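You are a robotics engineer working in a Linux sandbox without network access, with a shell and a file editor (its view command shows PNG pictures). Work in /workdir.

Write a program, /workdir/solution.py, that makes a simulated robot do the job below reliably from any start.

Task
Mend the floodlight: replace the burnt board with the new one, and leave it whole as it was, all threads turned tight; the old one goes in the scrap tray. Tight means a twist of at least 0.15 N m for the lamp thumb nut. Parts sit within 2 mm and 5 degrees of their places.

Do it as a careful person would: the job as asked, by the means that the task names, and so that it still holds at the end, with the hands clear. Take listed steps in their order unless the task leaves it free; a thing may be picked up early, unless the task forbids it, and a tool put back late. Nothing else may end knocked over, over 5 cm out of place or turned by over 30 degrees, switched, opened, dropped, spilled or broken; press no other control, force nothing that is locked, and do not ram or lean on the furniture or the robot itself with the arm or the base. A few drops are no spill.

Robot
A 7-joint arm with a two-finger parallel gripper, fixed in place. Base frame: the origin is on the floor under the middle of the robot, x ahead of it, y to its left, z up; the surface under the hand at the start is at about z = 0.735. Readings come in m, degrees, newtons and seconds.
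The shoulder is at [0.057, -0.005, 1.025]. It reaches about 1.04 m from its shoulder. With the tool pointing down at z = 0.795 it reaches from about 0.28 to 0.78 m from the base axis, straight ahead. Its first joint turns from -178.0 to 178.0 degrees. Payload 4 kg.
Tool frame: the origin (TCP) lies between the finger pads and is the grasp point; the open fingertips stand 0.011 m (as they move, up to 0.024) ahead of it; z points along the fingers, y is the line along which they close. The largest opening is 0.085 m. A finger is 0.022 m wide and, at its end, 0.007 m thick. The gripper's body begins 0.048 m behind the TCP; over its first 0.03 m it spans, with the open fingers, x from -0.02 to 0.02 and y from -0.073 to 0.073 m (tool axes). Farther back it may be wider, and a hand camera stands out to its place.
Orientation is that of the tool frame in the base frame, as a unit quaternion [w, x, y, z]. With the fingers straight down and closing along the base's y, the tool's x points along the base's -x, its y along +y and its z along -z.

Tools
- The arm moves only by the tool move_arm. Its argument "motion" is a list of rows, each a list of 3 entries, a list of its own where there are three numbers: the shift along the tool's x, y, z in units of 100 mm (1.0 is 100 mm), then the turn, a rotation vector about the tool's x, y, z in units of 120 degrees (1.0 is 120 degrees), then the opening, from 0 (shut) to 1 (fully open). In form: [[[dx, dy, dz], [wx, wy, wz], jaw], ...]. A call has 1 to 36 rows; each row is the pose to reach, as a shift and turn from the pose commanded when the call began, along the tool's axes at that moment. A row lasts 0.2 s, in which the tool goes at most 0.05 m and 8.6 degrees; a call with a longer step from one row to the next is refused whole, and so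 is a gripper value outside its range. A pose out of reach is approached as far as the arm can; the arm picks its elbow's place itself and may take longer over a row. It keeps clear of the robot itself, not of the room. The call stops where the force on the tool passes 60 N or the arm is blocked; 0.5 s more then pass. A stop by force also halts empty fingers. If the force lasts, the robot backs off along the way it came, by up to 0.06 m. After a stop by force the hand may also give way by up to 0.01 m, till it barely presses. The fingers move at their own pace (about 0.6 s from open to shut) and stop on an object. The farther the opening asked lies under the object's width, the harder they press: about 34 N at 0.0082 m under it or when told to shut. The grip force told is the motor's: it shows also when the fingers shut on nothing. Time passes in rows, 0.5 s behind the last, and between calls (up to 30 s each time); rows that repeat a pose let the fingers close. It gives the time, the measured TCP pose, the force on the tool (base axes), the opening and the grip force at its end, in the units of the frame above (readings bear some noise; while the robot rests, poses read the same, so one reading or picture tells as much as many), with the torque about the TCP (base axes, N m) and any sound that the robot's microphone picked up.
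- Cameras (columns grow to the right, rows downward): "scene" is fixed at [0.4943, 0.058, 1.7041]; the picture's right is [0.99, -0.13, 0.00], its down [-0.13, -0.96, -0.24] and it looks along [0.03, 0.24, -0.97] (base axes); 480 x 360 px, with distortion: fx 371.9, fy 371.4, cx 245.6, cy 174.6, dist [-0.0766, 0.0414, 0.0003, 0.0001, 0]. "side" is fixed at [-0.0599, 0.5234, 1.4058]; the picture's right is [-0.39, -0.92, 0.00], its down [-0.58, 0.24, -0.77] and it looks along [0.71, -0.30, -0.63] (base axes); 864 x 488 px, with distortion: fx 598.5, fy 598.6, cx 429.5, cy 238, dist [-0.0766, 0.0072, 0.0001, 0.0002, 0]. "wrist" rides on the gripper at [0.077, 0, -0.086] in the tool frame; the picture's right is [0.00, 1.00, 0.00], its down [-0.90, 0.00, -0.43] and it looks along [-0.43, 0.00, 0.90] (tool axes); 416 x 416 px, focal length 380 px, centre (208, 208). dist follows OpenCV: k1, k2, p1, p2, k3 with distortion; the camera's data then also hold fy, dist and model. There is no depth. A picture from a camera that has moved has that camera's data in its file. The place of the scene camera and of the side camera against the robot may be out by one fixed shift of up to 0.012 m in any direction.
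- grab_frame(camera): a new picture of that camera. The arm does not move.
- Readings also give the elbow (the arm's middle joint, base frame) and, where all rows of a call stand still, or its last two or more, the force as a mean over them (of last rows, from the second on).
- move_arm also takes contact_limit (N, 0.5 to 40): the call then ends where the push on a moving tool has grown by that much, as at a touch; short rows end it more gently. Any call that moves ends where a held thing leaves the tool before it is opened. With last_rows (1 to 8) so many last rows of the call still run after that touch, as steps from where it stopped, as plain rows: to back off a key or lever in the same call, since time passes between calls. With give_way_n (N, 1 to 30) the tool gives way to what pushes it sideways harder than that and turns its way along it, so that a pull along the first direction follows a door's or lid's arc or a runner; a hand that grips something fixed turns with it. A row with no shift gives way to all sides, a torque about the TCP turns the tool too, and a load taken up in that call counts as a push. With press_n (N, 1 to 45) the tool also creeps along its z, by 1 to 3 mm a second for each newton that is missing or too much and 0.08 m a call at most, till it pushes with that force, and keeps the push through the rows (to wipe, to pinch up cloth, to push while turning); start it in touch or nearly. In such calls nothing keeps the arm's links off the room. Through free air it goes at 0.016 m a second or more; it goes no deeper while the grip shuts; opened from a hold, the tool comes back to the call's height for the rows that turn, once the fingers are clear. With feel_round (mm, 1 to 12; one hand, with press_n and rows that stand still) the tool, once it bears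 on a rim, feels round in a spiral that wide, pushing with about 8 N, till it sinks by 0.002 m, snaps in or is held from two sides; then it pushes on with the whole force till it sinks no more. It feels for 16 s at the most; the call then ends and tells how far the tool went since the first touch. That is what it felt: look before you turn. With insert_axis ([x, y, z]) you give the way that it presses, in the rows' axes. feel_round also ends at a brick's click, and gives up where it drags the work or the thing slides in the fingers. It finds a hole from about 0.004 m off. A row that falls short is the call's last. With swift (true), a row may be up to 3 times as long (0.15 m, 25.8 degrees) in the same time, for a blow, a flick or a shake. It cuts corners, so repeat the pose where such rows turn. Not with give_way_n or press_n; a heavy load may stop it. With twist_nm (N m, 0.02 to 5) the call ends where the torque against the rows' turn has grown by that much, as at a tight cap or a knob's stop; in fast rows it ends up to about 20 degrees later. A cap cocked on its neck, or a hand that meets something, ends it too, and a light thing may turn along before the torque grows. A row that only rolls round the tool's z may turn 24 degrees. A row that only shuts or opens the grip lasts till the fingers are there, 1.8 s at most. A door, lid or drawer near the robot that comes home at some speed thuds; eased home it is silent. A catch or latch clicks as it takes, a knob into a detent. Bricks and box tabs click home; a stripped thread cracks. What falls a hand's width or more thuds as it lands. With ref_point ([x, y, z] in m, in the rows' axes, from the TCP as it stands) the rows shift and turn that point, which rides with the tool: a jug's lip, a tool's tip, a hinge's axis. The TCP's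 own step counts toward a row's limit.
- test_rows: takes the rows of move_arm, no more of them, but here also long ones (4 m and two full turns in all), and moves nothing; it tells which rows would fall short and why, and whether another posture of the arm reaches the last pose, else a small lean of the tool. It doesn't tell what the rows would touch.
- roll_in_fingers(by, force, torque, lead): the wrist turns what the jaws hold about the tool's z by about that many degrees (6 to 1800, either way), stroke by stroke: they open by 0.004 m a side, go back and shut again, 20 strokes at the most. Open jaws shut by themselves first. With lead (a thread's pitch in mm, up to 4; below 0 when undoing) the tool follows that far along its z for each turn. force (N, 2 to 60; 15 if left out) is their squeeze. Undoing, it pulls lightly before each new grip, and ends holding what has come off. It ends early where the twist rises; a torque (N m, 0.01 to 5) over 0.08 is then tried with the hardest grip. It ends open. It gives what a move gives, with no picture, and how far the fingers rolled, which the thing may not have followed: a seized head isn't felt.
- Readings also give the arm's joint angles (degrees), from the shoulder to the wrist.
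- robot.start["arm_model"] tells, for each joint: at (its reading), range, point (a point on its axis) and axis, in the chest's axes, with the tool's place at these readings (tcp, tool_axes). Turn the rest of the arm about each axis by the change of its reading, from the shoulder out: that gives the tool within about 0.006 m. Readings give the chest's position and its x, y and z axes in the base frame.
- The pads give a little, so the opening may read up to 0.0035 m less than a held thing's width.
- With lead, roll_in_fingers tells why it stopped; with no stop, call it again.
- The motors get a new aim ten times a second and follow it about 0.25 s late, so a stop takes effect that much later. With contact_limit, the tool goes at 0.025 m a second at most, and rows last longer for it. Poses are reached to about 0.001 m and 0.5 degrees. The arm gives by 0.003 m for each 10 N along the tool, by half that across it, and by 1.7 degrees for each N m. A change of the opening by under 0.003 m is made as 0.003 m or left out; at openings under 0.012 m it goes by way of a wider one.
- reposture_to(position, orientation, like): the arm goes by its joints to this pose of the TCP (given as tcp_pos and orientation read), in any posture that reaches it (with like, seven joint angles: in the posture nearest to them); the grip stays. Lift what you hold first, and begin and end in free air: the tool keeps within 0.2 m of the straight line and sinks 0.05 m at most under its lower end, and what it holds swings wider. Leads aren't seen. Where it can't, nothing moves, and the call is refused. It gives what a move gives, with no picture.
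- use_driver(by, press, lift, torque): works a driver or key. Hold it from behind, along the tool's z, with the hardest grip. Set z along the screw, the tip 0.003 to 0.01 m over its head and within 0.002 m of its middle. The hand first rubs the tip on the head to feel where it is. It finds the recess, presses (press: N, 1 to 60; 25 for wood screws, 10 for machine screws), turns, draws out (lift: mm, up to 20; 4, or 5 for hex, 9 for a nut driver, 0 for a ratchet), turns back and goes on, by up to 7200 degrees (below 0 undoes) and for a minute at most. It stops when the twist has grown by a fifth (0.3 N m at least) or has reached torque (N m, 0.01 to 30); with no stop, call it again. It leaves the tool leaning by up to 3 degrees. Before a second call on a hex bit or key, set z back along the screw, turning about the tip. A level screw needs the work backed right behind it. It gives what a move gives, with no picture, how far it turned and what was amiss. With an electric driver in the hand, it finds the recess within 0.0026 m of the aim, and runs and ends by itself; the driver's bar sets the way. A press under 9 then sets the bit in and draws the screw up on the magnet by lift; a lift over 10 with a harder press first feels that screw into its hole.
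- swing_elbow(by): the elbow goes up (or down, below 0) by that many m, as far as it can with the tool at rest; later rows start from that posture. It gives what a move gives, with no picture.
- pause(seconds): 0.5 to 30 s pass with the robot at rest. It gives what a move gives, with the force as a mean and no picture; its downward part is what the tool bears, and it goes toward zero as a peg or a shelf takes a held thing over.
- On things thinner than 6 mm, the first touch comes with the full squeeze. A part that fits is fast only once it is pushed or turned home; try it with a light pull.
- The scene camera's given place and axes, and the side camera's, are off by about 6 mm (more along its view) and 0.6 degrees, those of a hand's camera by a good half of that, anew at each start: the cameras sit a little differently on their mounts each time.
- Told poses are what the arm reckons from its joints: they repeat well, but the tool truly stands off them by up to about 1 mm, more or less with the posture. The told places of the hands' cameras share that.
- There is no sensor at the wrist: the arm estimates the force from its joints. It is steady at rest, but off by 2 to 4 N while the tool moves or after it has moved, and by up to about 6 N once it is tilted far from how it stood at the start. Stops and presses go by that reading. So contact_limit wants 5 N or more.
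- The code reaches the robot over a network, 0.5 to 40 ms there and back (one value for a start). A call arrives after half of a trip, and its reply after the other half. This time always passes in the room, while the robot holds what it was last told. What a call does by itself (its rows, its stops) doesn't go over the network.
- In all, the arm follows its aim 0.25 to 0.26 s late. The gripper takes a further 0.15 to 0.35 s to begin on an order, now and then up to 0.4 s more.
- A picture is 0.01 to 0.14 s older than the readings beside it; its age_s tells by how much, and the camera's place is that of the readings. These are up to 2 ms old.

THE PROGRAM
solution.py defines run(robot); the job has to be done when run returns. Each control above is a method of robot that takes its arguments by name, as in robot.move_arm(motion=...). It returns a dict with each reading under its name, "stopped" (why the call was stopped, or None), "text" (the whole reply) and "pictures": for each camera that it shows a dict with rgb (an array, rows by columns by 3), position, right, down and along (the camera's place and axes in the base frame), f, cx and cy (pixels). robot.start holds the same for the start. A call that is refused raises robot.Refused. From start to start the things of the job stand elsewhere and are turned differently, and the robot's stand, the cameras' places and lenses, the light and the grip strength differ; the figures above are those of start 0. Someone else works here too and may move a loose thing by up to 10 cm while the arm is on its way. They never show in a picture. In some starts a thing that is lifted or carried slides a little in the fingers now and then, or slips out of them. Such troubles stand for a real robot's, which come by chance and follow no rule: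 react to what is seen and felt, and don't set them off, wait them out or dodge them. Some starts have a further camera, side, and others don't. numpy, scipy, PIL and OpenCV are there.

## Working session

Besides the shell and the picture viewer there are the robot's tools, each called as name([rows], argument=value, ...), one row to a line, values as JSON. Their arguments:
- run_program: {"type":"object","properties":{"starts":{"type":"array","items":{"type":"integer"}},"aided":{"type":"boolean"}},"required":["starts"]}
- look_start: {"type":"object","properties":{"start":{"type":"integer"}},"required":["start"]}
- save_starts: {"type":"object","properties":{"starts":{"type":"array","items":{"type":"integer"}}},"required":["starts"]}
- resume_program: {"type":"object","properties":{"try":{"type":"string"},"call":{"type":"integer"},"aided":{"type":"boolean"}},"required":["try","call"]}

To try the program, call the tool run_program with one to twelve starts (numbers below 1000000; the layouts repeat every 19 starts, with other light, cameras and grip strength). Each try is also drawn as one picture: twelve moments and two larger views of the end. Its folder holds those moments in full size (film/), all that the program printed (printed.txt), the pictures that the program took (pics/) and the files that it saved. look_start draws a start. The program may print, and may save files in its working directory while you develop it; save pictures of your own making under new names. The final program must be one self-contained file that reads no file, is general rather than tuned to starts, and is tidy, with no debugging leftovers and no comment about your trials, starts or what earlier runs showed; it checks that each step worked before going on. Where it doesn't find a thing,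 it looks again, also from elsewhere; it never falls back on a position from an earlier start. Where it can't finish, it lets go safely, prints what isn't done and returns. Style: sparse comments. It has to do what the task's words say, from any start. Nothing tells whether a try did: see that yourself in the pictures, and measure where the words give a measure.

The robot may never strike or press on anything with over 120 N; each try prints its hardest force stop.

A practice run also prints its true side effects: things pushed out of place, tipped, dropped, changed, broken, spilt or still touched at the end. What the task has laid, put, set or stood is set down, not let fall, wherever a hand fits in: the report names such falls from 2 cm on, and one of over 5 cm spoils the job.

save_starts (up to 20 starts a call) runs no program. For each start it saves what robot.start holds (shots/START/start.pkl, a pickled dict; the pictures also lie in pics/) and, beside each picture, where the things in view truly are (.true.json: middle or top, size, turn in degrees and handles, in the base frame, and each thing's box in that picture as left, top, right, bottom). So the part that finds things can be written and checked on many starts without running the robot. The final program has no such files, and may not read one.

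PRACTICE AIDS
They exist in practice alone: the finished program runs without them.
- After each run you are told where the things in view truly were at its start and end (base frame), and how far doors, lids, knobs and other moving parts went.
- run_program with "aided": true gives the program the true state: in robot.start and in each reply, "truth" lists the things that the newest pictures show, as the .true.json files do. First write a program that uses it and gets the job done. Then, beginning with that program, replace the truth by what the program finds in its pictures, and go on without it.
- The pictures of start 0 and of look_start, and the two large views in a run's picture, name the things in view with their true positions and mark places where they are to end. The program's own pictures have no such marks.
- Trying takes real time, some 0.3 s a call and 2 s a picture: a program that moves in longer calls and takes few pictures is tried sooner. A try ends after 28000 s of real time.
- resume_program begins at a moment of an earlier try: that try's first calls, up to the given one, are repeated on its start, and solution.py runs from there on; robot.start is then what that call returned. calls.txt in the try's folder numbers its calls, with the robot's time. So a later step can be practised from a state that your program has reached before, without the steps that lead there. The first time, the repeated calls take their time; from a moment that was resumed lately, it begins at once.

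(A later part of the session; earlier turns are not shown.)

```bash
cd /workdir && sed -n 1,480p solution.py
```

```text
"""Replace the burnt board of a floodlight with the new one."""
from contextlib import suppress
from dataclasses import dataclass
from functools import partial
from itertools import chain, product

import cv2
import numpy as np
from numpy.linalg import norm
from scipy.spatial.transform import Rotation

MM = 0.001
UP = np.array([0.0, 0.0, 1.0])
TABLE_ABOUT = 0.735

# Heights over the table.
FIN_TOP = 24 * MM
SINK_TOP = 38 * MM
FRAME_TOP = 80 * MM
STUD_TOP = 88 * MM
RACK_FLOOR = 4 * MM
RACK_TOP = 12 * MM
TRAY_FLOOR = 4 * MM
TRAVEL = 135 * MM
OVERVIEW = 250 * MM

STUD_OFFSET = 50 * MM
PITCH = 1 * MM


class Trouble(Exception):
    """A step that can't be completed."""


# ---------------------------------------------------------------- geometry

class Pose:
    def __init__(self, p=(0, 0, 0), R=np.eye(3)):
        self.p = np.array(p, float)
        self.R = np.array(R, float)

    def __matmul__(self, other):
        return Pose(self.of(other.p), self.R @ other.R)

    def of(self, points):
        return np.asarray(points) @ self.R.T + self.p

    def inv(self):
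        return Pose(-self.R.T @ self.p, self.R.T)

    def moved(self, shift):
        return Pose(self.p + shift, self.R)

    def at_height(self, z):
        return Pose([*self.p[:2], z], self.R)

    def nudged(self, d):
        """Shifted by d[:3] and turned by d[3:] in its own axes."""
        return self @ Pose(d[:3], Rotation.from_rotvec(d[3:6]).as_matrix())

    @property
    def yaw(self):
        return np.degrees(np.arctan2(self.R[1, 0], self.R[0, 0]))

    @property
    def tilt(self):
        return np.degrees(np.arccos(min(1.0, abs(self.R[2, 2]))))


def turn(axis, degrees):
    return Rotation.from_rotvec(np.asarray(axis, float) * degrees, degrees=True).as_matrix()


def level(p, yaw=0.0):
    return Pose(p, turn(UP, yaw))


def wrap(degrees, period=360.0):
    return (degrees + period / 2) % period - period / 2


def unit(v):
    return v / np.maximum(norm(v, axis=-1, keepdims=True), 1e-12)


def gap_xy(a, b):
    return float(norm(a.p[:2] - b.p[:2]))


def box_corners(xs, ys, zs):
    return np.array([[x, y, z] for x in xs for y in ys for z in zs], float)


def fingertip(opening):
    """How far the fingertips stand ahead of the TCP."""
    return np.sqrt(0.05715 ** 2 - (opening / 2 - 0.006) ** 2) - 0.03285


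# ---------------------------------------------------------------- the things
# Shapes are given in mm, from the middle of the top face, with x along the length.

MARK, RIM, FOOT = 0, 1, 2


def ring(x, y, r, z=0.0, role=MARK, step=2.0):
    a = np.linspace(0, 2 * np.pi, max(12, int(2 * np.pi * r / step)), endpoint=False)
    return [(x + r * c, y + r * s, z, c, s, role) for c, s in zip(np.cos(a), np.sin(a))]


def lines(half_x, y, z=0.0, role=MARK, step=2.0):
    xs = np.linspace(-half_x, half_x, int(2 * half_x / step) + 1)
    return [(x, s * y, z, 0, s, role) for s in (-1, 1) for x in xs]


def oblong(length, width, corner, z=0.0, role=MARK, step=2.0):
    ends = lines(width / 2 - corner, length / 2, z, role, step / 1.5)
    return (lines(length / 2 - corner, width / 2, z, role, step)
            + [(y, x, z, ny, nx, role) for x, y, z, nx, ny, role in ends])


def slab(length, width, height, corner):
    return oblong(length, width, corner, 0, RIM) + oblong(length, width, corner, -height, FOOT)


def knob(x, z, collar=0.0):
    """A thumb nut's head and its hole, which ends in the collar if that is on top."""
    return (ring(x, 0, 12.35, z - collar, RIM, 1.3) + ring(x, 0, 12.35, z - collar - 9.5, FOOT, 1.3)
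            + ring(x, 0, 3.1, z, MARK, 1.0))


def arcs(x, radius, angles):
    """The upper and the lower rim of a face of a thumb nut that stands on its edge."""
    return [(x, side * radius * np.sin(a), up * radius * np.cos(a) - 12.2, np.sign(x), 0, role)
            for up, role in ((1, RIM), (-1, FOOT)) for side in (-1, 1) for a in np.radians(angles)]


def spots(radius):
    return [e for x in (-28, 0, 28) for e in ring(x, 0, radius)]


def dots(xs, ys, z=0.0):
    return [(x, y, z) for x in xs for y in ys]


class Shape:
    """Edges and coloured places of a thing."""

    def __init__(self, name, size, edges, colours, bodies=(), glass=False):
        edges = np.array(edges, float)
        self.name = name
        self.length, self.width, self.height = np.array(size) * MM
        self.points = edges[:, :3] * MM
        self.normals = np.column_stack([edges[:, 3:5], np.zeros(len(edges))])
        self.roles = edges[:, 5]
        self.colours = {k: np.array(v, float) * MM for k, v in colours.items()}
        self.bodies = [np.array(b, float) * MM for b in bodies]
        self.round = self.length == self.width
        self.glass = glass
        self.wall = 0.0 if self.length < 30 * MM or glass else -self.points[self.roles == FOOT, 2].min(initial=0.0)

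    def corners(self, margin=0.0):
        x, y = self.length / 2 + margin, self.width / 2 + margin
        return box_corners((-x, x), (-y, y), (-self.height, 0))

    def covers(self, pose, points, margin=0.0):
        return (np.abs(pose.inv().of(points)[..., :2]) < [self.length / 2 + margin, self.width / 2 + margin]).all(-1)


def plate(name, width, height, corner, edges, colours):
    holes = ring(-50, 0, 3.8, step=1.2) + ring(50, 0, 3.8, step=1.2)
    return Shape(name, (116, width, height), slab(116, width, height, corner) + holes + edges, colours)


ALONG = range(-50, 51, 10)
WINDOW = oblong(84, 36, 1.5)
TRACKS = lines(38, 17.8, step=4) + lines(38, 20.2, step=4)
NUT_FACE = [(8 * np.cos(a), 8 * np.sin(a), 0) for a in np.arange(12) * np.pi / 6]

FRAME = plate("front frame", 56, 8, 1.5, WINDOW, {"yellow": dots(ALONG, (-23, 23))})
PANE = Shape("cover pane", (116, 50, 6), slab(116, 50, 6, 4), {"green": dots(ALONG, (-19, -9, 9, 19))}, glass=True)
REFLECTOR = plate("reflector block", 54, 18, 4, spots(13), {"grey": dots(ALONG, (-20, 20))})
SPACER = plate("spacer plate", 48, 7, 4, spots(9), {"red": dots(ALONG, (-17, 17))})
NEW_BOARD = plate("new board", 52, 3, 4, spots(6.2) + TRACKS,
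                  {"yellow": dots((-30, -26, -2, 2, 26, 30), (-2, 2)), "grey": dots(ALONG, (-12, 12))})
BURNT_BOARD = plate("burnt board", 52, 3, 4, spots(12.5),
                    {"wood": dots((-32, -24, -4, 4, 24, 32), (-15.5, 15.5)),
                     "grey": dots((-53, -47, 47, 53), (-14, 14))})
BURNT_BACK = plate(BURNT_BOARD.name, 52, 3, 4, [], {"grey": dots((-30, -26, -2, 2, 26, 30), (-2, 2))})
NUT = Shape("thumb nut", (24.4, 24.4, 14), knob(0, 0), {"dark": NUT_FACE})
NUT_OVER = Shape(NUT.name, (24.4, 24.4, 14), knob(0, 0, 4.5) + ring(0, 0, 7, step=1.3), {"dark": NUT_FACE})
NUT_ON_EDGE = Shape(NUT.name, (18.5, 24.4, 24.4),
                    arcs(-4.75, 12.2, range(3, 60, 6)) + arcs(4.75, 12.2, range(39, 60, 5))
                    + arcs(9.25, 7, range(5, 50, 10)) + lines(3.6, 12.75, -12.2, step=0.9),
                    {"dark": dots((-2, 2), (-8, -4, 0, 4, 8), -8)})
HEAD_DEPTH = {NUT: 4.75 * MM, NUT_OVER: 9.25 * MM, NUT_ON_EDGE: 12.2 * MM}
RACK = Shape("parts rest", (290, 90, 12),
             lines(143, 27, step=5) + lines(143, 33, step=5)
             + oblong(290, 90, 2, -8, RIM, 5) + oblong(290, 90, 2, -12, FOOT, 5),
             {"wood": dots(range(-135, 136, 15), (-18, 0, 18), -8)})
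TRAY = Shape("scrap tray", (170, 100, 24), oblong(170, 100, 9, 0, RIM, 4) + oblong(164, 94, 9, -24, FOOT, 4),
             {"red": dots((-70, -55, -40, -25, 25, 40, 55, 70), (-36, -18, 0, 18, 36), -10)})

SCREWS = [e for x in (-70, 70) for y in (-27, 27) for e in ring(x, y, 3.5, -74.2, step=1.2)]
STACK_BODY = [(-58, -28, -76), (58, 28, -8.5)]
NUT_BODIES = [[(x - 10.5, -10.5, 0.5), (x + 10.5, 10.5, 13.5)] for x in (-50, 50)]
LAMP = Shape("floodlight", (154, 72, 80),
             [e for e in slab(116, 56, 8, 1.5) + WINDOW if np.hypot(abs(e[0]) - 50, e[1]) > 14]
             + knob(-50, 14) + knob(50, 14) + SCREWS,
             {"yellow": dots(range(-30, 31, 10), (-23, 23)),
              "dark": [(x + dx, y, 14) for x, y, _ in NUT_FACE for dx in (-50, 50)]},
             [STACK_BODY] + NUT_BODIES)
LAMP_FOOT = Shape("floodlight's foot", (154, 72, 80), SCREWS, {"dark": dots((-72, 72), (-12, 0, 12), -76)},
                  [STACK_BODY])



# ---------------------------------------------------------------- vision

class View:
    """A picture with the pose of its camera."""

    def __init__(self, picture, cast=None):
        self.told = Pose(picture["position"],
                         Rotation.from_matrix(np.column_stack(
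                             [picture[k] for k in ("right", "down", "along")])).as_matrix())
        self.camera = self.told
        self.focal = np.array([picture["f"], picture.get("fy", picture["f"])])
        self.centre = np.array([picture["cx"], picture["cy"]]) - 0.5
        self.dist = np.array(picture.get("dist", np.zeros(5)), float)
        raw = np.asarray(picture["rgb"], np.float32)
        self.image = cv2.GaussianBlur(raw, (0, 0), 0.8)
        self.soft = cv2.GaussianBlur(raw, (0, 0), 1.3)
        self.clear = np.ones(raw.shape[:2], np.float32)
        pixels = self.soft[::3, ::3].reshape(-1, 3)
        plain = (np.ptp(pixels, axis=1) < 0.2 * pixels.mean(1)) & (pixels.mean(1) > 60)
        self.grey = np.median(pixels[plain] if plain.sum() > 200 else pixels, axis=0)
        self.cast = self.grey / self.grey.mean() if cast is None else cast
        # What lies under the pane shows through it, but hardly changes its greenness.
        green = np.float32(self.image / self.cast @ [-0.87, 1.16, -0.29])
        self.green = np.dstack([np.maximum(green, 0.3 * green - 2)] * 3)
        self.noise, self.green_noise = (float(np.median(norm(np.diff(image, axis=1), axis=2))) + 0.3
                                        for image in (self.image, self.green))

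    def project(self, points, camera=None):
        camera = camera or self.camera
        q = (points - camera.p) @ camera.R
        xy = q[..., :2] / np.maximum(q[..., 2:], 5 * MM)
        if self.dist.any():
            k1, k2, p1, p2, k3 = self.dist
            x, y = xy[..., 0], xy[..., 1]
            r2 = np.minimum(x * x + y * y, 1.5)
            k = 1 + r2 * (k1 + r2 * (k2 + r2 * k3))
            xy = np.stack([x * k + 2 * p1 * x * y + p2 * (r2 + 2 * x * x),
                           y * k + p1 * (r2 + 2 * y * y) + 2 * p2 * x * y], -1)
        return xy * self.focal + self.centre

    def footprint(self, z):
        """Where the rays along the picture's border meet the plane at height z."""
        h, w = self.clear.shape
        uv = np.array([(u, v) for u in (0, w / 2, w) for v in (0, h / 2, h)])
        rays = np.column_stack([(uv - self.centre) / self.focal, np.ones(len(uv))]) @ self.camera.R.T
        return self.camera.p + rays * ((z - self.camera.p[2]) / np.minimum(rays[:, 2], -0.05))[:, None]

    def on_ray(self, point, z):
        """The point at height z that the picture shows in the same place."""
        return point + (self.camera.p - point) * (z - point[2]) / (self.camera.p[2] - point[2])

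    def hide(self, points, margin=3):
        hull = cv2.convexHull(np.round(self.project(points)).astype(np.int32))
        cv2.fillConvexPoly(self.clear, hull, 0)
        cv2.polylines(self.clear, [hull], True, 0, 2 * margin)

    def shows(self, uv):
        return sample(self.clear, uv, cv2.BORDER_CONSTANT) > 0.99

    def is_colour(self, rgb, name):
        r, g, b = np.moveaxis(rgb / self.cast + 1.0, -1, 0)
        light = (r + g + b) / 3 / self.grey.mean()
        if name == "yellow":
            return (b < 0.62 * g) & (g > 0.66 * r) & (g < 1.02 * r)
        if name == "red":
            return (g < 0.64 * r) & (b < 0.66 * r)
        if name == "wood":
            return (b > 0.45 * g) & (b < 0.88 * g) & (g > 0.66 * r) & (g < 0.93 * r)
        if name == "green":
            return (g > 1.035 * r) & (g > 0.512 * (r + b)) & (g < 1.4 * r) & (light > 0.4)
        plain = (np.abs(r - g) < 0.13 * g + 3) & (np.abs(b - g) < 0.13 * g + 3)
        if name == "dark":
            return plain & (light < 0.68)
        return plain & (light > 0.45)


def sample(image, uv, border=cv2.BORDER_REPLICATE):
    grid = np.ascontiguousarray(uv.reshape(len(uv), -1, 2), np.float32)
    out = cv2.remap(image, grid, None, cv2.INTER_LINEAR, borderMode=border)
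    return out.reshape(uv.shape[:-1] + image.shape[2:])


def behind(points, eye, body):
    """Which points the box `body` hides from the eye."""
    ray = eye - points
    ray = np.where(np.abs(ray) < 1e-9, 1e-9, ray)
    a, b = (body[0] - points) / ray, (body[1] - points) / ray
    enter, leave = np.minimum(a, b).max(1), np.maximum(a, b).min(1)
    return (enter < leave) & (enter > 0)


@dataclass
class Edges:
    points: np.ndarray
    normals: np.ndarray
    seen_at: np.ndarray
    offsets: np.ndarray
    weights: np.ndarray
    share_in_view: float


def measure_edges(view, shape, pose, reach):
    """Look across each expected edge, up to `reach` pixels, for the true one."""
    eye = pose.inv().of(view.camera.p)
    sight = unit(eye - shape.points)
    facing = (sight * shape.normals).sum(1)
    wall_pixels = facing * shape.wall * view.focal[0] / norm(eye)
    use = np.where(shape.roles == RIM, (facing <= 0) | (wall_pixels > 6), (shape.roles == MARK) | (facing > 0))
    for body in shape.bodies:
        own = ((shape.points > body[0] - 2.5 * MM) & (shape.points < body[1] + 2.5 * MM)).all(1)
        use &= own | ~behind(shape.points, eye, body)
    points, normals = shape.points[use], shape.normals[use]
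    uv = view.project(pose.of(points))
    along = unit(view.project(pose.of(points + np.cross(UP, normals) * 0.1 * MM)) - uv)
    across = along[:, ::-1] * [1, -1]
    shown = view.shows(uv + 2 * across) & view.shows(uv - 2 * across)
    if not shown.any():
        return Edges(points[shown], uv[shown], uv[shown], np.zeros(0), np.zeros(0), 0.0)
    points, uv, along, across = points[shown], uv[shown], along[shown], across[shown]
    steps = np.arange(-reach - 1, reach + 1.01, 0.5)
    line = uv[:, None] + steps[:, None] * across[:, None]
    image, noise = (view.green, view.green_noise) if shape.glass else (view.image, view.noise)
    profile = sum(sample(image, line + k * along[:, None]) for k in (-1.5, 0, 1.5)) / 3
    slope = norm(profile[:, 2:] - profile[:, :-2], axis=2)
    left, mid, right = slope[:, :-2], slope[:, 1:-1], slope[:, 2:]
    steps = steps[2:-2]
    strength = mid ** 2 / (mid ** 2 + (2.0 * noise) ** 2)
    merit = ((mid >= left) & (mid >= right)) * strength * mid ** 0.35 * np.exp(-(steps / reach) ** 2)
    i = np.arange(len(points)), merit.argmax(1)
    offsets = steps[i[1]] + 0.25 * (left[i] - right[i]) / np.minimum(left[i] - 2 * mid[i] + right[i], -1e-6)
    offsets = np.clip(offsets, -reach, reach)
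    weights = np.where(merit[i] > 0, strength[i], 0.0)
    return Edges(points, across, uv + offsets[:, None] * across, offsets, weights, float(shown.mean()))


def solve(misses, weights, spread, start, scale):
    """Robust least squares; `spread` tells how far each unknown may stray from zero."""
    x = start.copy()
    for _ in range(3):
        r = misses(x)
        jac = np.column_stack([(misses(x + 1e-5 * e) - r) / 1e-5 for e in np.eye(len(x))])
        w = weights / (1 + (r / scale) ** 2) ** 2 / 4.0
        x = x - np.linalg.solve(jac.T @ (jac * w[:, None]) + np.diag(spread ** -2.0),
                                jac.T @ (w * r) + x / spread ** 2)
    return x


def edge_misses(view, edges, pose, camera=None):
    return ((view.project(pose.of(edges.points), camera) - edges.seen_at) * edges.normals).sum(1)


def freedom(xy=20.0, z=0.01, tilt=0.001, yaw=10.0):
    return np.array([xy * MM, xy * MM, z * MM, *np.radians([tilt, tilt, yaw])])


LOOSE = freedom(z=10, tilt=6)


@dataclass
class Sighting:
    shape: Shape
    pose: Pose
    edges: float
    colour: float
    share_in_view: float

    @property
    def merit(self):
        return self.edges * self.colour * min(1.0, self.share_in_view / 0.7)

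    def good(self, edges=0.55, share=0.55):
        return self.edges > edges and self.colour > (0.4 if self.edges > 0.88 else 0.6) and self.share_in_view > share


def best_first(sightings):
    return sorted(sightings, key=lambda s: -s.merit)


def judge(view, shape, pose):
    edges = measure_edges(view, shape, pose, 3)
    if len(edges.points) < 10:
        return Sighting(shape, pose, 0.0, 0.0, 0.0)
    shares = []
    for name, places in shape.colours.items():
        uv = view.project(pose.of(places))
        shown = view.shows(uv)
        shares.append(view.is_colour(sample(view.soft, uv), name)[shown].mean() if shown.any() else 0.0)
    hits = (np.abs(edges.offsets) < 1.1) & (edges.weights > 0.5)
    return Sighting(shape, pose, float(hits.mean()), float(min(shares)), edges.share_in_view)


def fit(view, shape, pose, spread, reaches=(7, 5, 3, 2)):
    """Bring the shape's edges onto those of the picture."""
    d = np.zeros(6)
    for reach in reaches:
        edges = measure_edges(view, shape, pose.nudged(d), reach)
        if len(edges.points) < 10:
            break
        d = solve(lambda x: edge_misses(view, edges, pose.nudged(x)), edges.weights, spread, d, reach / 2)
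    return judge(view, shape, pose.nudged(d))


def fit_leaning(view, seen):
    """A clearly better sighting of a plate that doesn't lie level, or else the given one."""
    best = seen
    for _ in range(3):
        if best.edges > 0.9:
            break
        starts = [best.pose.nudged([0, 0, 0, *np.radians([roll, pitch, 0])])
                  for roll, pitch in ((0, 0), (0, -14), (0, 14), (-14, 0), (14, 0))]
        best = max([best] + [fit(view, seen.shape, start, freedom(z=15, tilt=12), (24, 16, 11, 7, 5, 3, 2))
                             for start in starts], key=lambda s: s.merit)
    return best if best.good(max(0.85, seen.edges + 0.12), 0.72) else seen


def fit_posture(view, seen, floor):
    """A nut that is roughly where it was seen: upright, upside down or on its edge."""
    head = seen.pose.of([0, 0, -HEAD_DEPTH[seen.shape]])
    over = fit(view, NUT_OVER, level(head + UP * HEAD_DEPTH[NUT_OVER]), freedom(z=10))
    if over.good(0.68):
        return over
    upright = seen if seen.shape is NUT else fit(view, NUT, level(head + UP * HEAD_DEPTH[NUT]), LOOSE)
    if upright.good(0.8):
        return upright
    top = view.on_ray(head, floor + 12.2 * MM) + UP * 12.2 * MM
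    on_edge = [fit(view, NUT_ON_EDGE, level(top, yaw), freedom(), (9, 7, 5, 3, 2)) for yaw in range(0, 360, 20)]
    return best_first([upright] + [s for s in on_edge if s.good(0.75)])[0]


class TopView:
    """A picture redrawn from above, true to scale on the plane at height z."""

    def __init__(self, view, z, cell, low, high):
        self.z, self.cell, self.low = z, cell, np.asarray(low)
        x, y = np.meshgrid(np.arange(low[0], high[0], cell), np.arange(low[1], high[1], cell))
        uv = view.project(np.stack([x, y, np.full_like(x, z)], -1))
        fine = view.focal[0] * cell / (view.camera.p[2] - z)
        self.image = sample(cv2.GaussianBlur(view.image, (0, 0), max(0.1, 0.35 * fine)), uv)
        self.shown = view.shows(uv)

    def directions(self):
        """Edge directions as doubled angles; their length is near 1 on a clear edge."""
        gx, gy = (cv2.Sobel(self.image, cv2.CV_32F, *d) for d in ((1, 0), (0, 1)))
        xx, yy, xy = (gx * gx).sum(2), (gy * gy).sum(2), (gx * gy).sum(2)
        total = xx + yy + 8 * np.median((xx + yy)[self.shown]) + 100
        inner = cv2.erode(self.shown.astype(np.uint8), np.ones((3, 3), np.uint8))
        return [cv2.GaussianBlur((inner * c / total).astype(np.float32), (0, 0), 0.8)
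                for c in (xx - yy, 2 * xy)]


def correlate(field, cells, weights):
    reach = int(np.abs(cells).max()) + 1
    kernel = np.zeros((2 * reach + 1,) * 2, np.float32)
    index = np.round(cells).astype(int) + reach
    np.add.at(kernel, (index[:, 1], index[:, 0]), weights / len(cells))
    return cv2.filter2D(field, -1, kernel, borderType=cv2.BORDER_CONSTANT)


def candidates(view, shape, z, near=None, radius=1.0, yaw=None, count=4):
    """The likeliest level poses of a shape whose top is at height z."""
    seen = view.footprint(z)[:, :2]
    middle = np.zeros(2) if near is None else near[:2]
    radius += shape.length / 2
    low, high = np.maximum(seen.min(0), middle - radius), np.minimum(seen.max(0), middle + radius)
```

```bash
cd /workdir && sed -n 480,900p solution.py
```

```text
    low, high = np.maximum(seen.min(0), middle - radius), np.minimum(seen.max(0), middle + radius)
    cell = max(min(shape.length / 70, 3 * MM), 0.8 * MM, 0.8 * (view.camera.p[2] - z) / view.focal[0])
    if (high - low < 20 * cell).any():
        return []
    top = TopView(view, z, cell, low, high)
    if top.shown.sum() < 100:
        return []
    cos2, sin2 = top.directions()
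    paint = {k: (view.is_colour(top.image, k) & top.shown).astype(np.float32) for k in shape.colours}
    upper = (shape.roles != FOOT) & (shape.points[:, 2] > -15 * MM)
    step = np.degrees(3.5 * cell / shape.length)
    yaws = [0.0] if shape.round else np.arange(0, 180, step) if yaw is None else yaw + np.arange(-9, 10, step)
    best, best_yaw = np.zeros_like(cos2), np.zeros_like(cos2)
    for a in yaws:
        R = turn(UP, a)
        cells = (shape.points[upper] @ R.T)[:, :2] / cell
        nx, ny, _ = (shape.normals[upper] @ R.T).T
        score = correlate(cos2, cells, nx * nx - ny * ny) + correlate(sin2, cells, 2 * nx * ny)
        colour = sum(correlate(paint[k], (places @ R.T)[:, :2] / cell, 1.0) for k, places in shape.colours.items())
        score = np.maximum(score, 0) * (0.15 + colour / len(paint))
        best_yaw[score > best] = a
        best = np.maximum(best, score)
    poses = []
    while len(poses) < count and best.max() > 0.06:
        row, col = np.unravel_index(best.argmax(), best.shape)
        poses.append(level([low[0] + col * cell, low[1] + row * cell, z], float(best_yaw[row, col])))
        cv2.circle(best, (int(col), int(row)), int(shape.width / 5 / cell) + 1, 0, -1)
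    return poses


def detect(view, shape, heights, spread, **where):
    """Fitted sightings of a shape, the best one first."""
    return best_first(fit(view, shape, pose, spread) for z in heights for pose in candidates(view, shape, z, **where))


def hide_fingers(view, tool, opening, margin):
    half, tip = opening / 2, fingertip(opening)
    for side in (-1, 1):
        for x, ys, zs in ((11, (0, 7.5), (0, -39)), (13.5, (2, 14), (-4, -45)), (19, (2, 38), (-27, -50))):
            corners = box_corners((-x * MM, x * MM), side * (half + np.array(ys) * MM), tip + np.array(zs) * MM)
            view.hide(tool.of(corners), margin)


def calibrate(views, lamp):
    """The hand camera's mount error, the lamp's pose and the misfit in pixels, from views of the whole lamp."""
    spread = np.concatenate([freedom(), [6 * MM] * 3, np.radians([0.8] * 3)])
    x, sets, z = np.zeros(12), [], lamp.p[2]
    for view in views:
        view.camera = view.told
        for height in z + np.array([0, -6, 6, -12, 12]) * MM:
            found = detect(view, LAMP, [height], freedom(z=8, tilt=0.6), near=lamp.p, radius=0.03, yaw=lamp.yaw)
            if found and found[0].edges > 0.65:
                sets.append((view, measure_edges(view, LAMP, found[0].pose, 2)))
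                z = found[0].pose.p[2]
                break
    if len(sets) < 4:
        return x[6:], lamp, np.inf

    def misses(x):
        return np.concatenate([edge_misses(v, e, lamp.nudged(x[:6]), v.told.nudged(x[6:])) for v, e in sets])

    for scales in ((100, 10, 2), (2, 1.2), (1.2,)):
        for scale in scales:
            x = solve(misses, np.concatenate([e.weights for _, e in sets]), spread, x, scale)
        for view in views:
            view.camera = view.told.nudged(x[6:])
        sets = [(view, measure_edges(view, LAMP, lamp.nudged(x[:6]), 3)) for view in views]
    return x[6:], lamp.nudged(x[:6]), float(np.median(np.abs(misses(x))))


# ---------------------------------------------------------------- arm and hand camera

FINGERS_DOWN = np.diag([1.0, -1.0, -1.0])
WIDE_OPEN = 85 * MM


class Slipped(Trouble):
    """The held thing has left the fingers."""


def downward(p, yaw):
    return Pose(p, turn(UP, yaw) @ FINGERS_DOWN)


def hand_points(opening):
    """Points on the undersides of the fingers, the gripper's body and the camera, in the tool frame."""
    outline = ((11, 0, 0), (11, 4, 0), (11, 7.5, 0), (12, 12, 12), (13, 17, 25), (14, 22, 33), (19, 27, 40), (19, 32, 45))
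    fingers = [(x, side * (opening / 2 / MM + y), fingertip(opening) / MM - z)
               for side in (-1, 1) for half, y, z in outline for x in np.linspace(-half, half, 6)]
    body = dots(range(-20, 21, 8), range(-66, 67, 6), -62) + dots(range(-38, 101, 6), range(-36, 37, 6), -72)
    return np.array(fingers + body) * MM


class Arm:
    """Moves in the base frame. `aim` is the commanded pose, from which all rows start."""

    def __init__(self, robot):
        self.robot = robot
        self.reply = robot.start
        self.aim = self.tool
        self.jaw = WIDE_OPEN
        self.load = None
        model = robot.start["arm_model"]
        chest = Pose(robot.start["chest position"], np.transpose(robot.start["chest axes"]))
        base, shoulder, _, elbow, _, wrist, _ = chest.of(model["point"])
        self.shoulder = np.array([*base[:2], shoulder[2]])
        self.reach = norm(elbow - self.shoulder) + norm(wrist - elbow) - 8 * MM
        self.hand_length = norm(chest.of(model["tcp"]) - wrist)

    @property
    def tool(self):
        w, x, y, z = self.reply["orientation"]
        return Pose(self.reply["tcp_pos"], Rotation.from_quat([x, y, z, w]).as_matrix())

    @property
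    def opening(self):
        return self.reply["grip_width"]

    @property
    def high_up(self):
        return self.tool.p[2] > TABLE_ABOUT + TRAVEL - 15 * MM

    def wrist(self, pose):
        """The wrist's place, from the shoulder."""
        return pose.of([0, 0, -self.hand_length]) - self.shoulder

    def azimuth(self, pose):
        x, y, _ = pose.p - self.shoulder
        return np.degrees(np.arctan2(y, x))

    def spin(self, start, goal):
        """The turn from one yaw to another; the long way round, where the last joint needs it."""
        wrist, spin = self.reply["joint angles"][6], wrap(goal.yaw - start.yaw)
        end = wrist + wrap(start.yaw - self.azimuth(start) - wrist) + spin + self.azimuth(start) - self.azimuth(goal)
        return spin - 360 * np.sign(end) if abs(end) > 180 and abs(spin) > 10 else spin

    def handy(self, pose):
        """A symmetric thing's pose, the way round that suits the wrist."""
        if abs(wrap(pose.yaw - self.azimuth(pose) - 70)) <= 90:
            return pose
        return pose @ level((0, 0, 0), 180)

    def reaches(self, pose):
        return norm(self.wrist(pose)) <= self.reach

    def leaned(self, pose, pivot=0.0):
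        """The tool leaned outward as far as the reach needs, about a point ahead of the TCP."""
        point = pose.of([0, 0, pivot])
        axis = unit(np.cross(point - self.shoulder, UP))
        for degrees in np.arange(0, 25, 0.25):
            R = turn(axis, degrees) @ pose.R
            lean = Pose(point - pivot * R[:, 2], R)
            if self.reaches(lean):
                return lean
        raise Trouble("the place is out of reach")

    def pulled_in(self, pose):
        inward = unit((self.shoulder - pose.p) * [1, 1, 0]) * 3 * MM
        for _ in range(300):
            if self.reaches(pose):
                break
            pose = pose.moved(inward)
        return pose

    def path(self, start, goal, stride):
        spin = self.spin(start, goal)
        rest = Rotation.from_matrix((turn(UP, spin) @ start.R).T @ goal.R).as_rotvec(degrees=True)
        n = int(max(norm(goal.p - start.p) / stride, (abs(spin) + norm(rest)) / 8)) + 1
        return [(Pose(start.p + t * (goal.p - start.p), turn(UP, t * spin) @ start.R @ turn(rest, t)), self.jaw)
                for t in np.arange(1, n + 1) / n]

    def rolling(self, start, degrees, jaw):
        """Rows that only roll the tool; positive is the way that drives a nut down."""
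        n = int(np.ceil(abs(degrees) / 23.99))
        return [(start @ level((0, 0, 0), degrees * k / n), jaw) for k in range(1, n + 1)]

    def run(self, rows, **options):
        """Go through rows of (pose, opening); False if something stopped the arm."""
        for first in range(0, len(rows), 36):
            start, motion, turned = self.aim, [], np.zeros(3)
            for self.aim, self.jaw in rows[first:first + 36]:
                step = start.inv() @ self.aim
                short = Rotation.from_matrix(step.R).as_rotvec(degrees=True)
                turned = min(short, short - 360 * unit(short), key=lambda w: norm(w - turned))
                motion.append([(step.p / 0.1).tolist(), (turned / 120).tolist(),
                               float(np.clip(self.jaw / WIDE_OPEN, 0, 1))])
            goal, self.aim = self.aim, start
            self.reply = self.robot.move_arm(motion=motion, **options)
            stopped = self.reply["stopped"] or next((key for key in self.reply if "out of reach" in key), None)
            if not stopped:
                self.aim = goal
            elif "row's line" in stopped:
                way = unit(goal.p - start.p)
                self.aim = start.moved(way * ((self.tool.p - start.p) @ way))
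            else:
                self.aim = self.tool
            if self.load and not self.holds(self.load.shape):
                lost, self.load = self.load, None
                raise Slipped(f"the {lost.shape.name} slipped out of the fingers")
            if stopped:
                return False
        return True

    def holds(self, shape):
        return -3.5 * MM < self.opening - shape.width < 2.0 * MM

    def is_at(self, goal, distance, degrees):
        miss = goal.inv() @ self.tool
        return norm(miss.p) < distance and Rotation.from_matrix(miss.R).magnitude() < np.radians(degrees)

    def raise_elbow(self):
        self.reply = self.robot.swing_elbow(by=0.3)

    def keep_elbow_in(self):
        aside = unit(np.cross(self.wrist(self.tool), UP)) @ (self.reply["elbow"] - self.shoulder)
        if self.high_up and abs(aside) > 0.09:
            self.raise_elbow()

    def sweep(self, rows):
        """A long move goes in legs, because the elbow swings out toward the room as the hand turns."""
        if len(rows) < 6:
            return self.run(rows)
        for leg in np.array_split(np.arange(len(rows)), 1 + len(rows) // 10):
            self.keep_elbow_in()
            if not self.run([rows[i] for i in leg]):
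                return False
        self.keep_elbow_in()
        return True

    def straight_to(self, goal):
        for _ in range(3):
            rows = self.path(self.aim, goal, 0.025 if self.load else 0.04)
            if self.sweep(rows + rows[-1:]):
                if self.is_at(goal, 1.6 * MM, 0.8):
                    return True
                self.aim = self.tool
        return self.is_at(goal, 5 * MM, 3)

    def untwist(self, pose):
        """Go by the joints to a pose high over the bench, with the elbow up and the wrist straight."""
        azimuth = float(self.azimuth(pose))
        x, y, z, w = Rotation.from_matrix(pose.R).as_quat().tolist()
        with suppress(self.robot.Refused):
            self.reply = self.robot.reposture_to(position=pose.p.tolist(), orientation=[w, x, y, z],
                                                 like=[azimuth, 20, 0, 80, 0, 80, float(wrap(pose.yaw - azimuth))])
            self.aim = pose if self.is_at(pose, 1.6 * MM, 0.8) else self.tool

    def go(self, goal, jaw=None):
        """A straight move through free air; in another posture, if a joint comes to its end or the wrist flips."""
        goal = self.leaned(goal)
        if jaw is not None:
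            self.jaw = jaw
        arrived = self.straight_to(goal)
        flipped = self.reply["joint angles"][5] < 0
        if (flipped or not arrived) and self.high_up and goal.p[2] > TABLE_ABOUT + TRAVEL - 15 * MM:
            high = max(goal.p[2], TABLE_ABOUT + OVERVIEW)
            self.straight_to(self.pulled_in(self.tool.at_height(high)))
            self.untwist(self.pulled_in(goal.at_height(high)))
            arrived = self.straight_to(goal)
        if not arrived:
            raise Trouble("the arm can't get where it has to")

    def feel_to(self, z, limit=6, gentle=8 * MM):
        """Straight up or down until something is met; returns the way left to go."""
        for _ in range(4):
            before, way = self.tool.p[2], z - self.aim.p[2]
            near = self.aim.at_height(z - np.clip(way, -gentle, gentle))
            rows = self.path(self.aim, near, 10 * MM) + self.path(near, near.at_height(z), 1 * MM)
            if self.run(rows, contact_limit=limit):
                return 0.0
            if abs(self.tool.p[2] - before) < 0.8 * MM:
                break
        return abs(self.tool.p[2] - z)

    def grip(self, jaw):
        self.run([(self.aim, jaw)])

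    def tighten(self, degrees, torque):
        """Turn the nut between the fingers; True once the twist has reached the torque."""
        self.reply = self.robot.roll_in_fingers(by=degrees, force=20, torque=torque, lead=PITCH / MM)
        self.aim, self.jaw = self.tool, self.opening
        return "torque asked" in (self.reply["stopped"] or "")


class Eye:
    """The hand camera."""

    def __init__(self, robot, arm):
        self.robot, self.arm = robot, arm
        self.mount = arm.tool.inv() @ View(robot.start["pictures"]["wrist"]).told
        self.error = None
        self.cast = None

    def look(self):
        view = View(self.robot.grab_frame(camera="wrist")["pictures"]["wrist"], self.cast)
        view.tool = view.told @ self.mount.inv()
        if self.error is not None:
            view.camera = view.told.nudged(self.error)
        hide_fingers(view, view.tool, self.arm.opening, 10 if self.error is None else 3)
        return view

    def viewpoint(self, p, z, yaw):
        """The tool pose at height z that has the point p in view, clear of the fingers."""
        ahead = (z - p[2] - self.mount.p[2]) * np.tan(np.radians(20)) - self.mount.p[0]
        return self.arm.pulled_in(downward(p, yaw).nudged([ahead, 0, 0, 0, 0, 0]).at_height(z))


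# ---------------------------------------------------------------- the bench

CELL = 2 * MM


@dataclass(eq=False)
class Part:
    shape: Shape
    seat: Pose          # its place on the lamp
    pose: Pose          # where it was last known to be
    tips: float         # how far over its underside the fingertips are to end
    ledge: float = 0.0  # the height of what stands out under it on the lamp
    hold: Pose = None   # its pose in the tool frame while it is held
    spot: Pose = None   # the place that it is to be parked on
    tight: bool = False

    def __post_init__(self):
        self.faces = [self.shape] + [BURNT_BACK] * (self.shape is BURNT_BOARD)

    @property
    def is_nut(self):
        return self.shape in HEAD_DEPTH

    @property
    def seated(self):
        return norm(self.pose.p - self.seat.p) < 2.5 * MM and self.pose.tilt < 3

    @property
    def on_studs(self):
        rise = self.pose.p[2] - self.seat.p[2]
        return gap_xy(self.pose, self.seat) < 5 * MM and rise > -4 * MM

    @property
    def parked(self):
        return gap_xy(self.pose, self.spot) < 10 * MM and self.pose.tilt < 10


class Bench:
    """Finds the things on the table and remembers where they are."""

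    def __init__(self, robot):
        self.robot = robot
        self.arm = Arm(robot)
        self.eye = Eye(robot, self.arm)
        self.table = TABLE_ABOUT
        self.lamp = self.rack = self.tray = None
        self.parts = []
        self.grid = np.stack(np.meshgrid(*[np.arange(-0.32, 0.32, CELL)] * 2, [-FRAME_TOP]), -1)[:, :, 0]
        self.bare = np.zeros(self.grid.shape[:2], np.uint8)

    def rise(self):
        arm = self.arm
        if arm.aim.p[2] < self.table + TRAVEL - 5 * MM:
            arm.go(arm.aim.at_height(self.table + TRAVEL))

    def travel(self, goal, jaw=None):
        """Up, across above everything on the bench, and down by feel; False if something is in the way."""
        arm, safe = self.arm, self.table + TRAVEL
        if goal.p[2] > safe - 5 * MM:
            self.rise()
            arm.go(goal, jaw)
            return True
        near = gap_xy(arm.aim, goal) < 6 * MM and abs(wrap(goal.yaw - arm.aim.yaw)) < 6
        if not near:
            self.rise()
        if not near or arm.aim.p[2] > goal.p[2] + 6 * MM:
            arm.go(goal.at_height(arm.aim.p[2] if near else safe), jaw)
            if arm.feel_to(goal.p[2], 8, 0):
                return False
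        if gap_xy(arm.aim, goal) > 1 * MM or abs(arm.aim.p[2] - goal.p[2]) > 1 * MM:
            arm.go(goal, jaw)
        return True

    def look_at(self, p, height, yaw):
        """A view of the place p; past the held part, if there is one."""
        load = self.arm.load
        if load:
            p = level(p, yaw).of([0, 0.11 * np.sign(wrap(self.arm.azimuth(Pose(p)) - yaw + 180)), 0])
        self.travel(self.eye.viewpoint(p, self.table + height, yaw), None if load else WIDE_OPEN)
        view = self.eye.look()
        if load:
            view.hide((view.tool @ load.hold).of(load.shape.corners(1 * MM)))
        return view

    def looks_around(self, guess):
        """Views of the guessed place from several sides, then of the rest of the bench."""
        bench = [self.lamp.of([x, y, -FRAME_TOP]) for x, y in ((0.17, 0), (0, 0.12), (-0.17, 0), (0, -0.05))]
        sides = (70, -20, -110)
        places = [(guess.p, side) for side in sides if guess is not None] + [(p, side) for side in sides for p in bench]
        for p, side in places:
            yield self.look_at(p, OVERVIEW, self.arm.azimuth(Pose(p)) + side)

    def find_lamp(self):
        arm, top = self.arm, self.table + FRAME_TOP
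        home = arm.aim
        guesses = [s for picture in self.robot.start["pictures"].values()
                   for s in detect(View(picture), LAMP, [top], freedom(z=5))]
        arm.untwist(downward(home.p, arm.azimuth(home) + 100))
        for side in (130, 75, 20, -35, -90, -145, None):
            guesses = sorted((s for s in guesses if s.edges > 0.6 and s.share_in_view > 0.4), key=lambda s: -s.edges)
            for guess in guesses[:3]:
                pose = arm.handy(guess.pose.at_height(top))
                arm.go(self.eye.viewpoint(pose.p, max(home.p[2], self.table + 0.32), pose.yaw))
                view = self.eye.look()
                for seen in detect(view, LAMP, [top], freedom(z=5), near=pose.p, radius=0.12)[:1]:
                    if seen.good(0.68):
                        self.lamp = arm.handy(seen.pose.at_height(top))
                        self.eye.cast = view.cast
                        return
            if side is not None:
                arm.go(downward(home.p, arm.azimuth(home) + side))
                fixed = View(self.robot.grab_frame(camera="scene")["pictures"]["scene"])
                guesses = [s for view in (self.eye.look(), fixed) for s in detect(view, LAMP, [top], freedom(z=5))]
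        raise Trouble("the floodlight can't be found")
```

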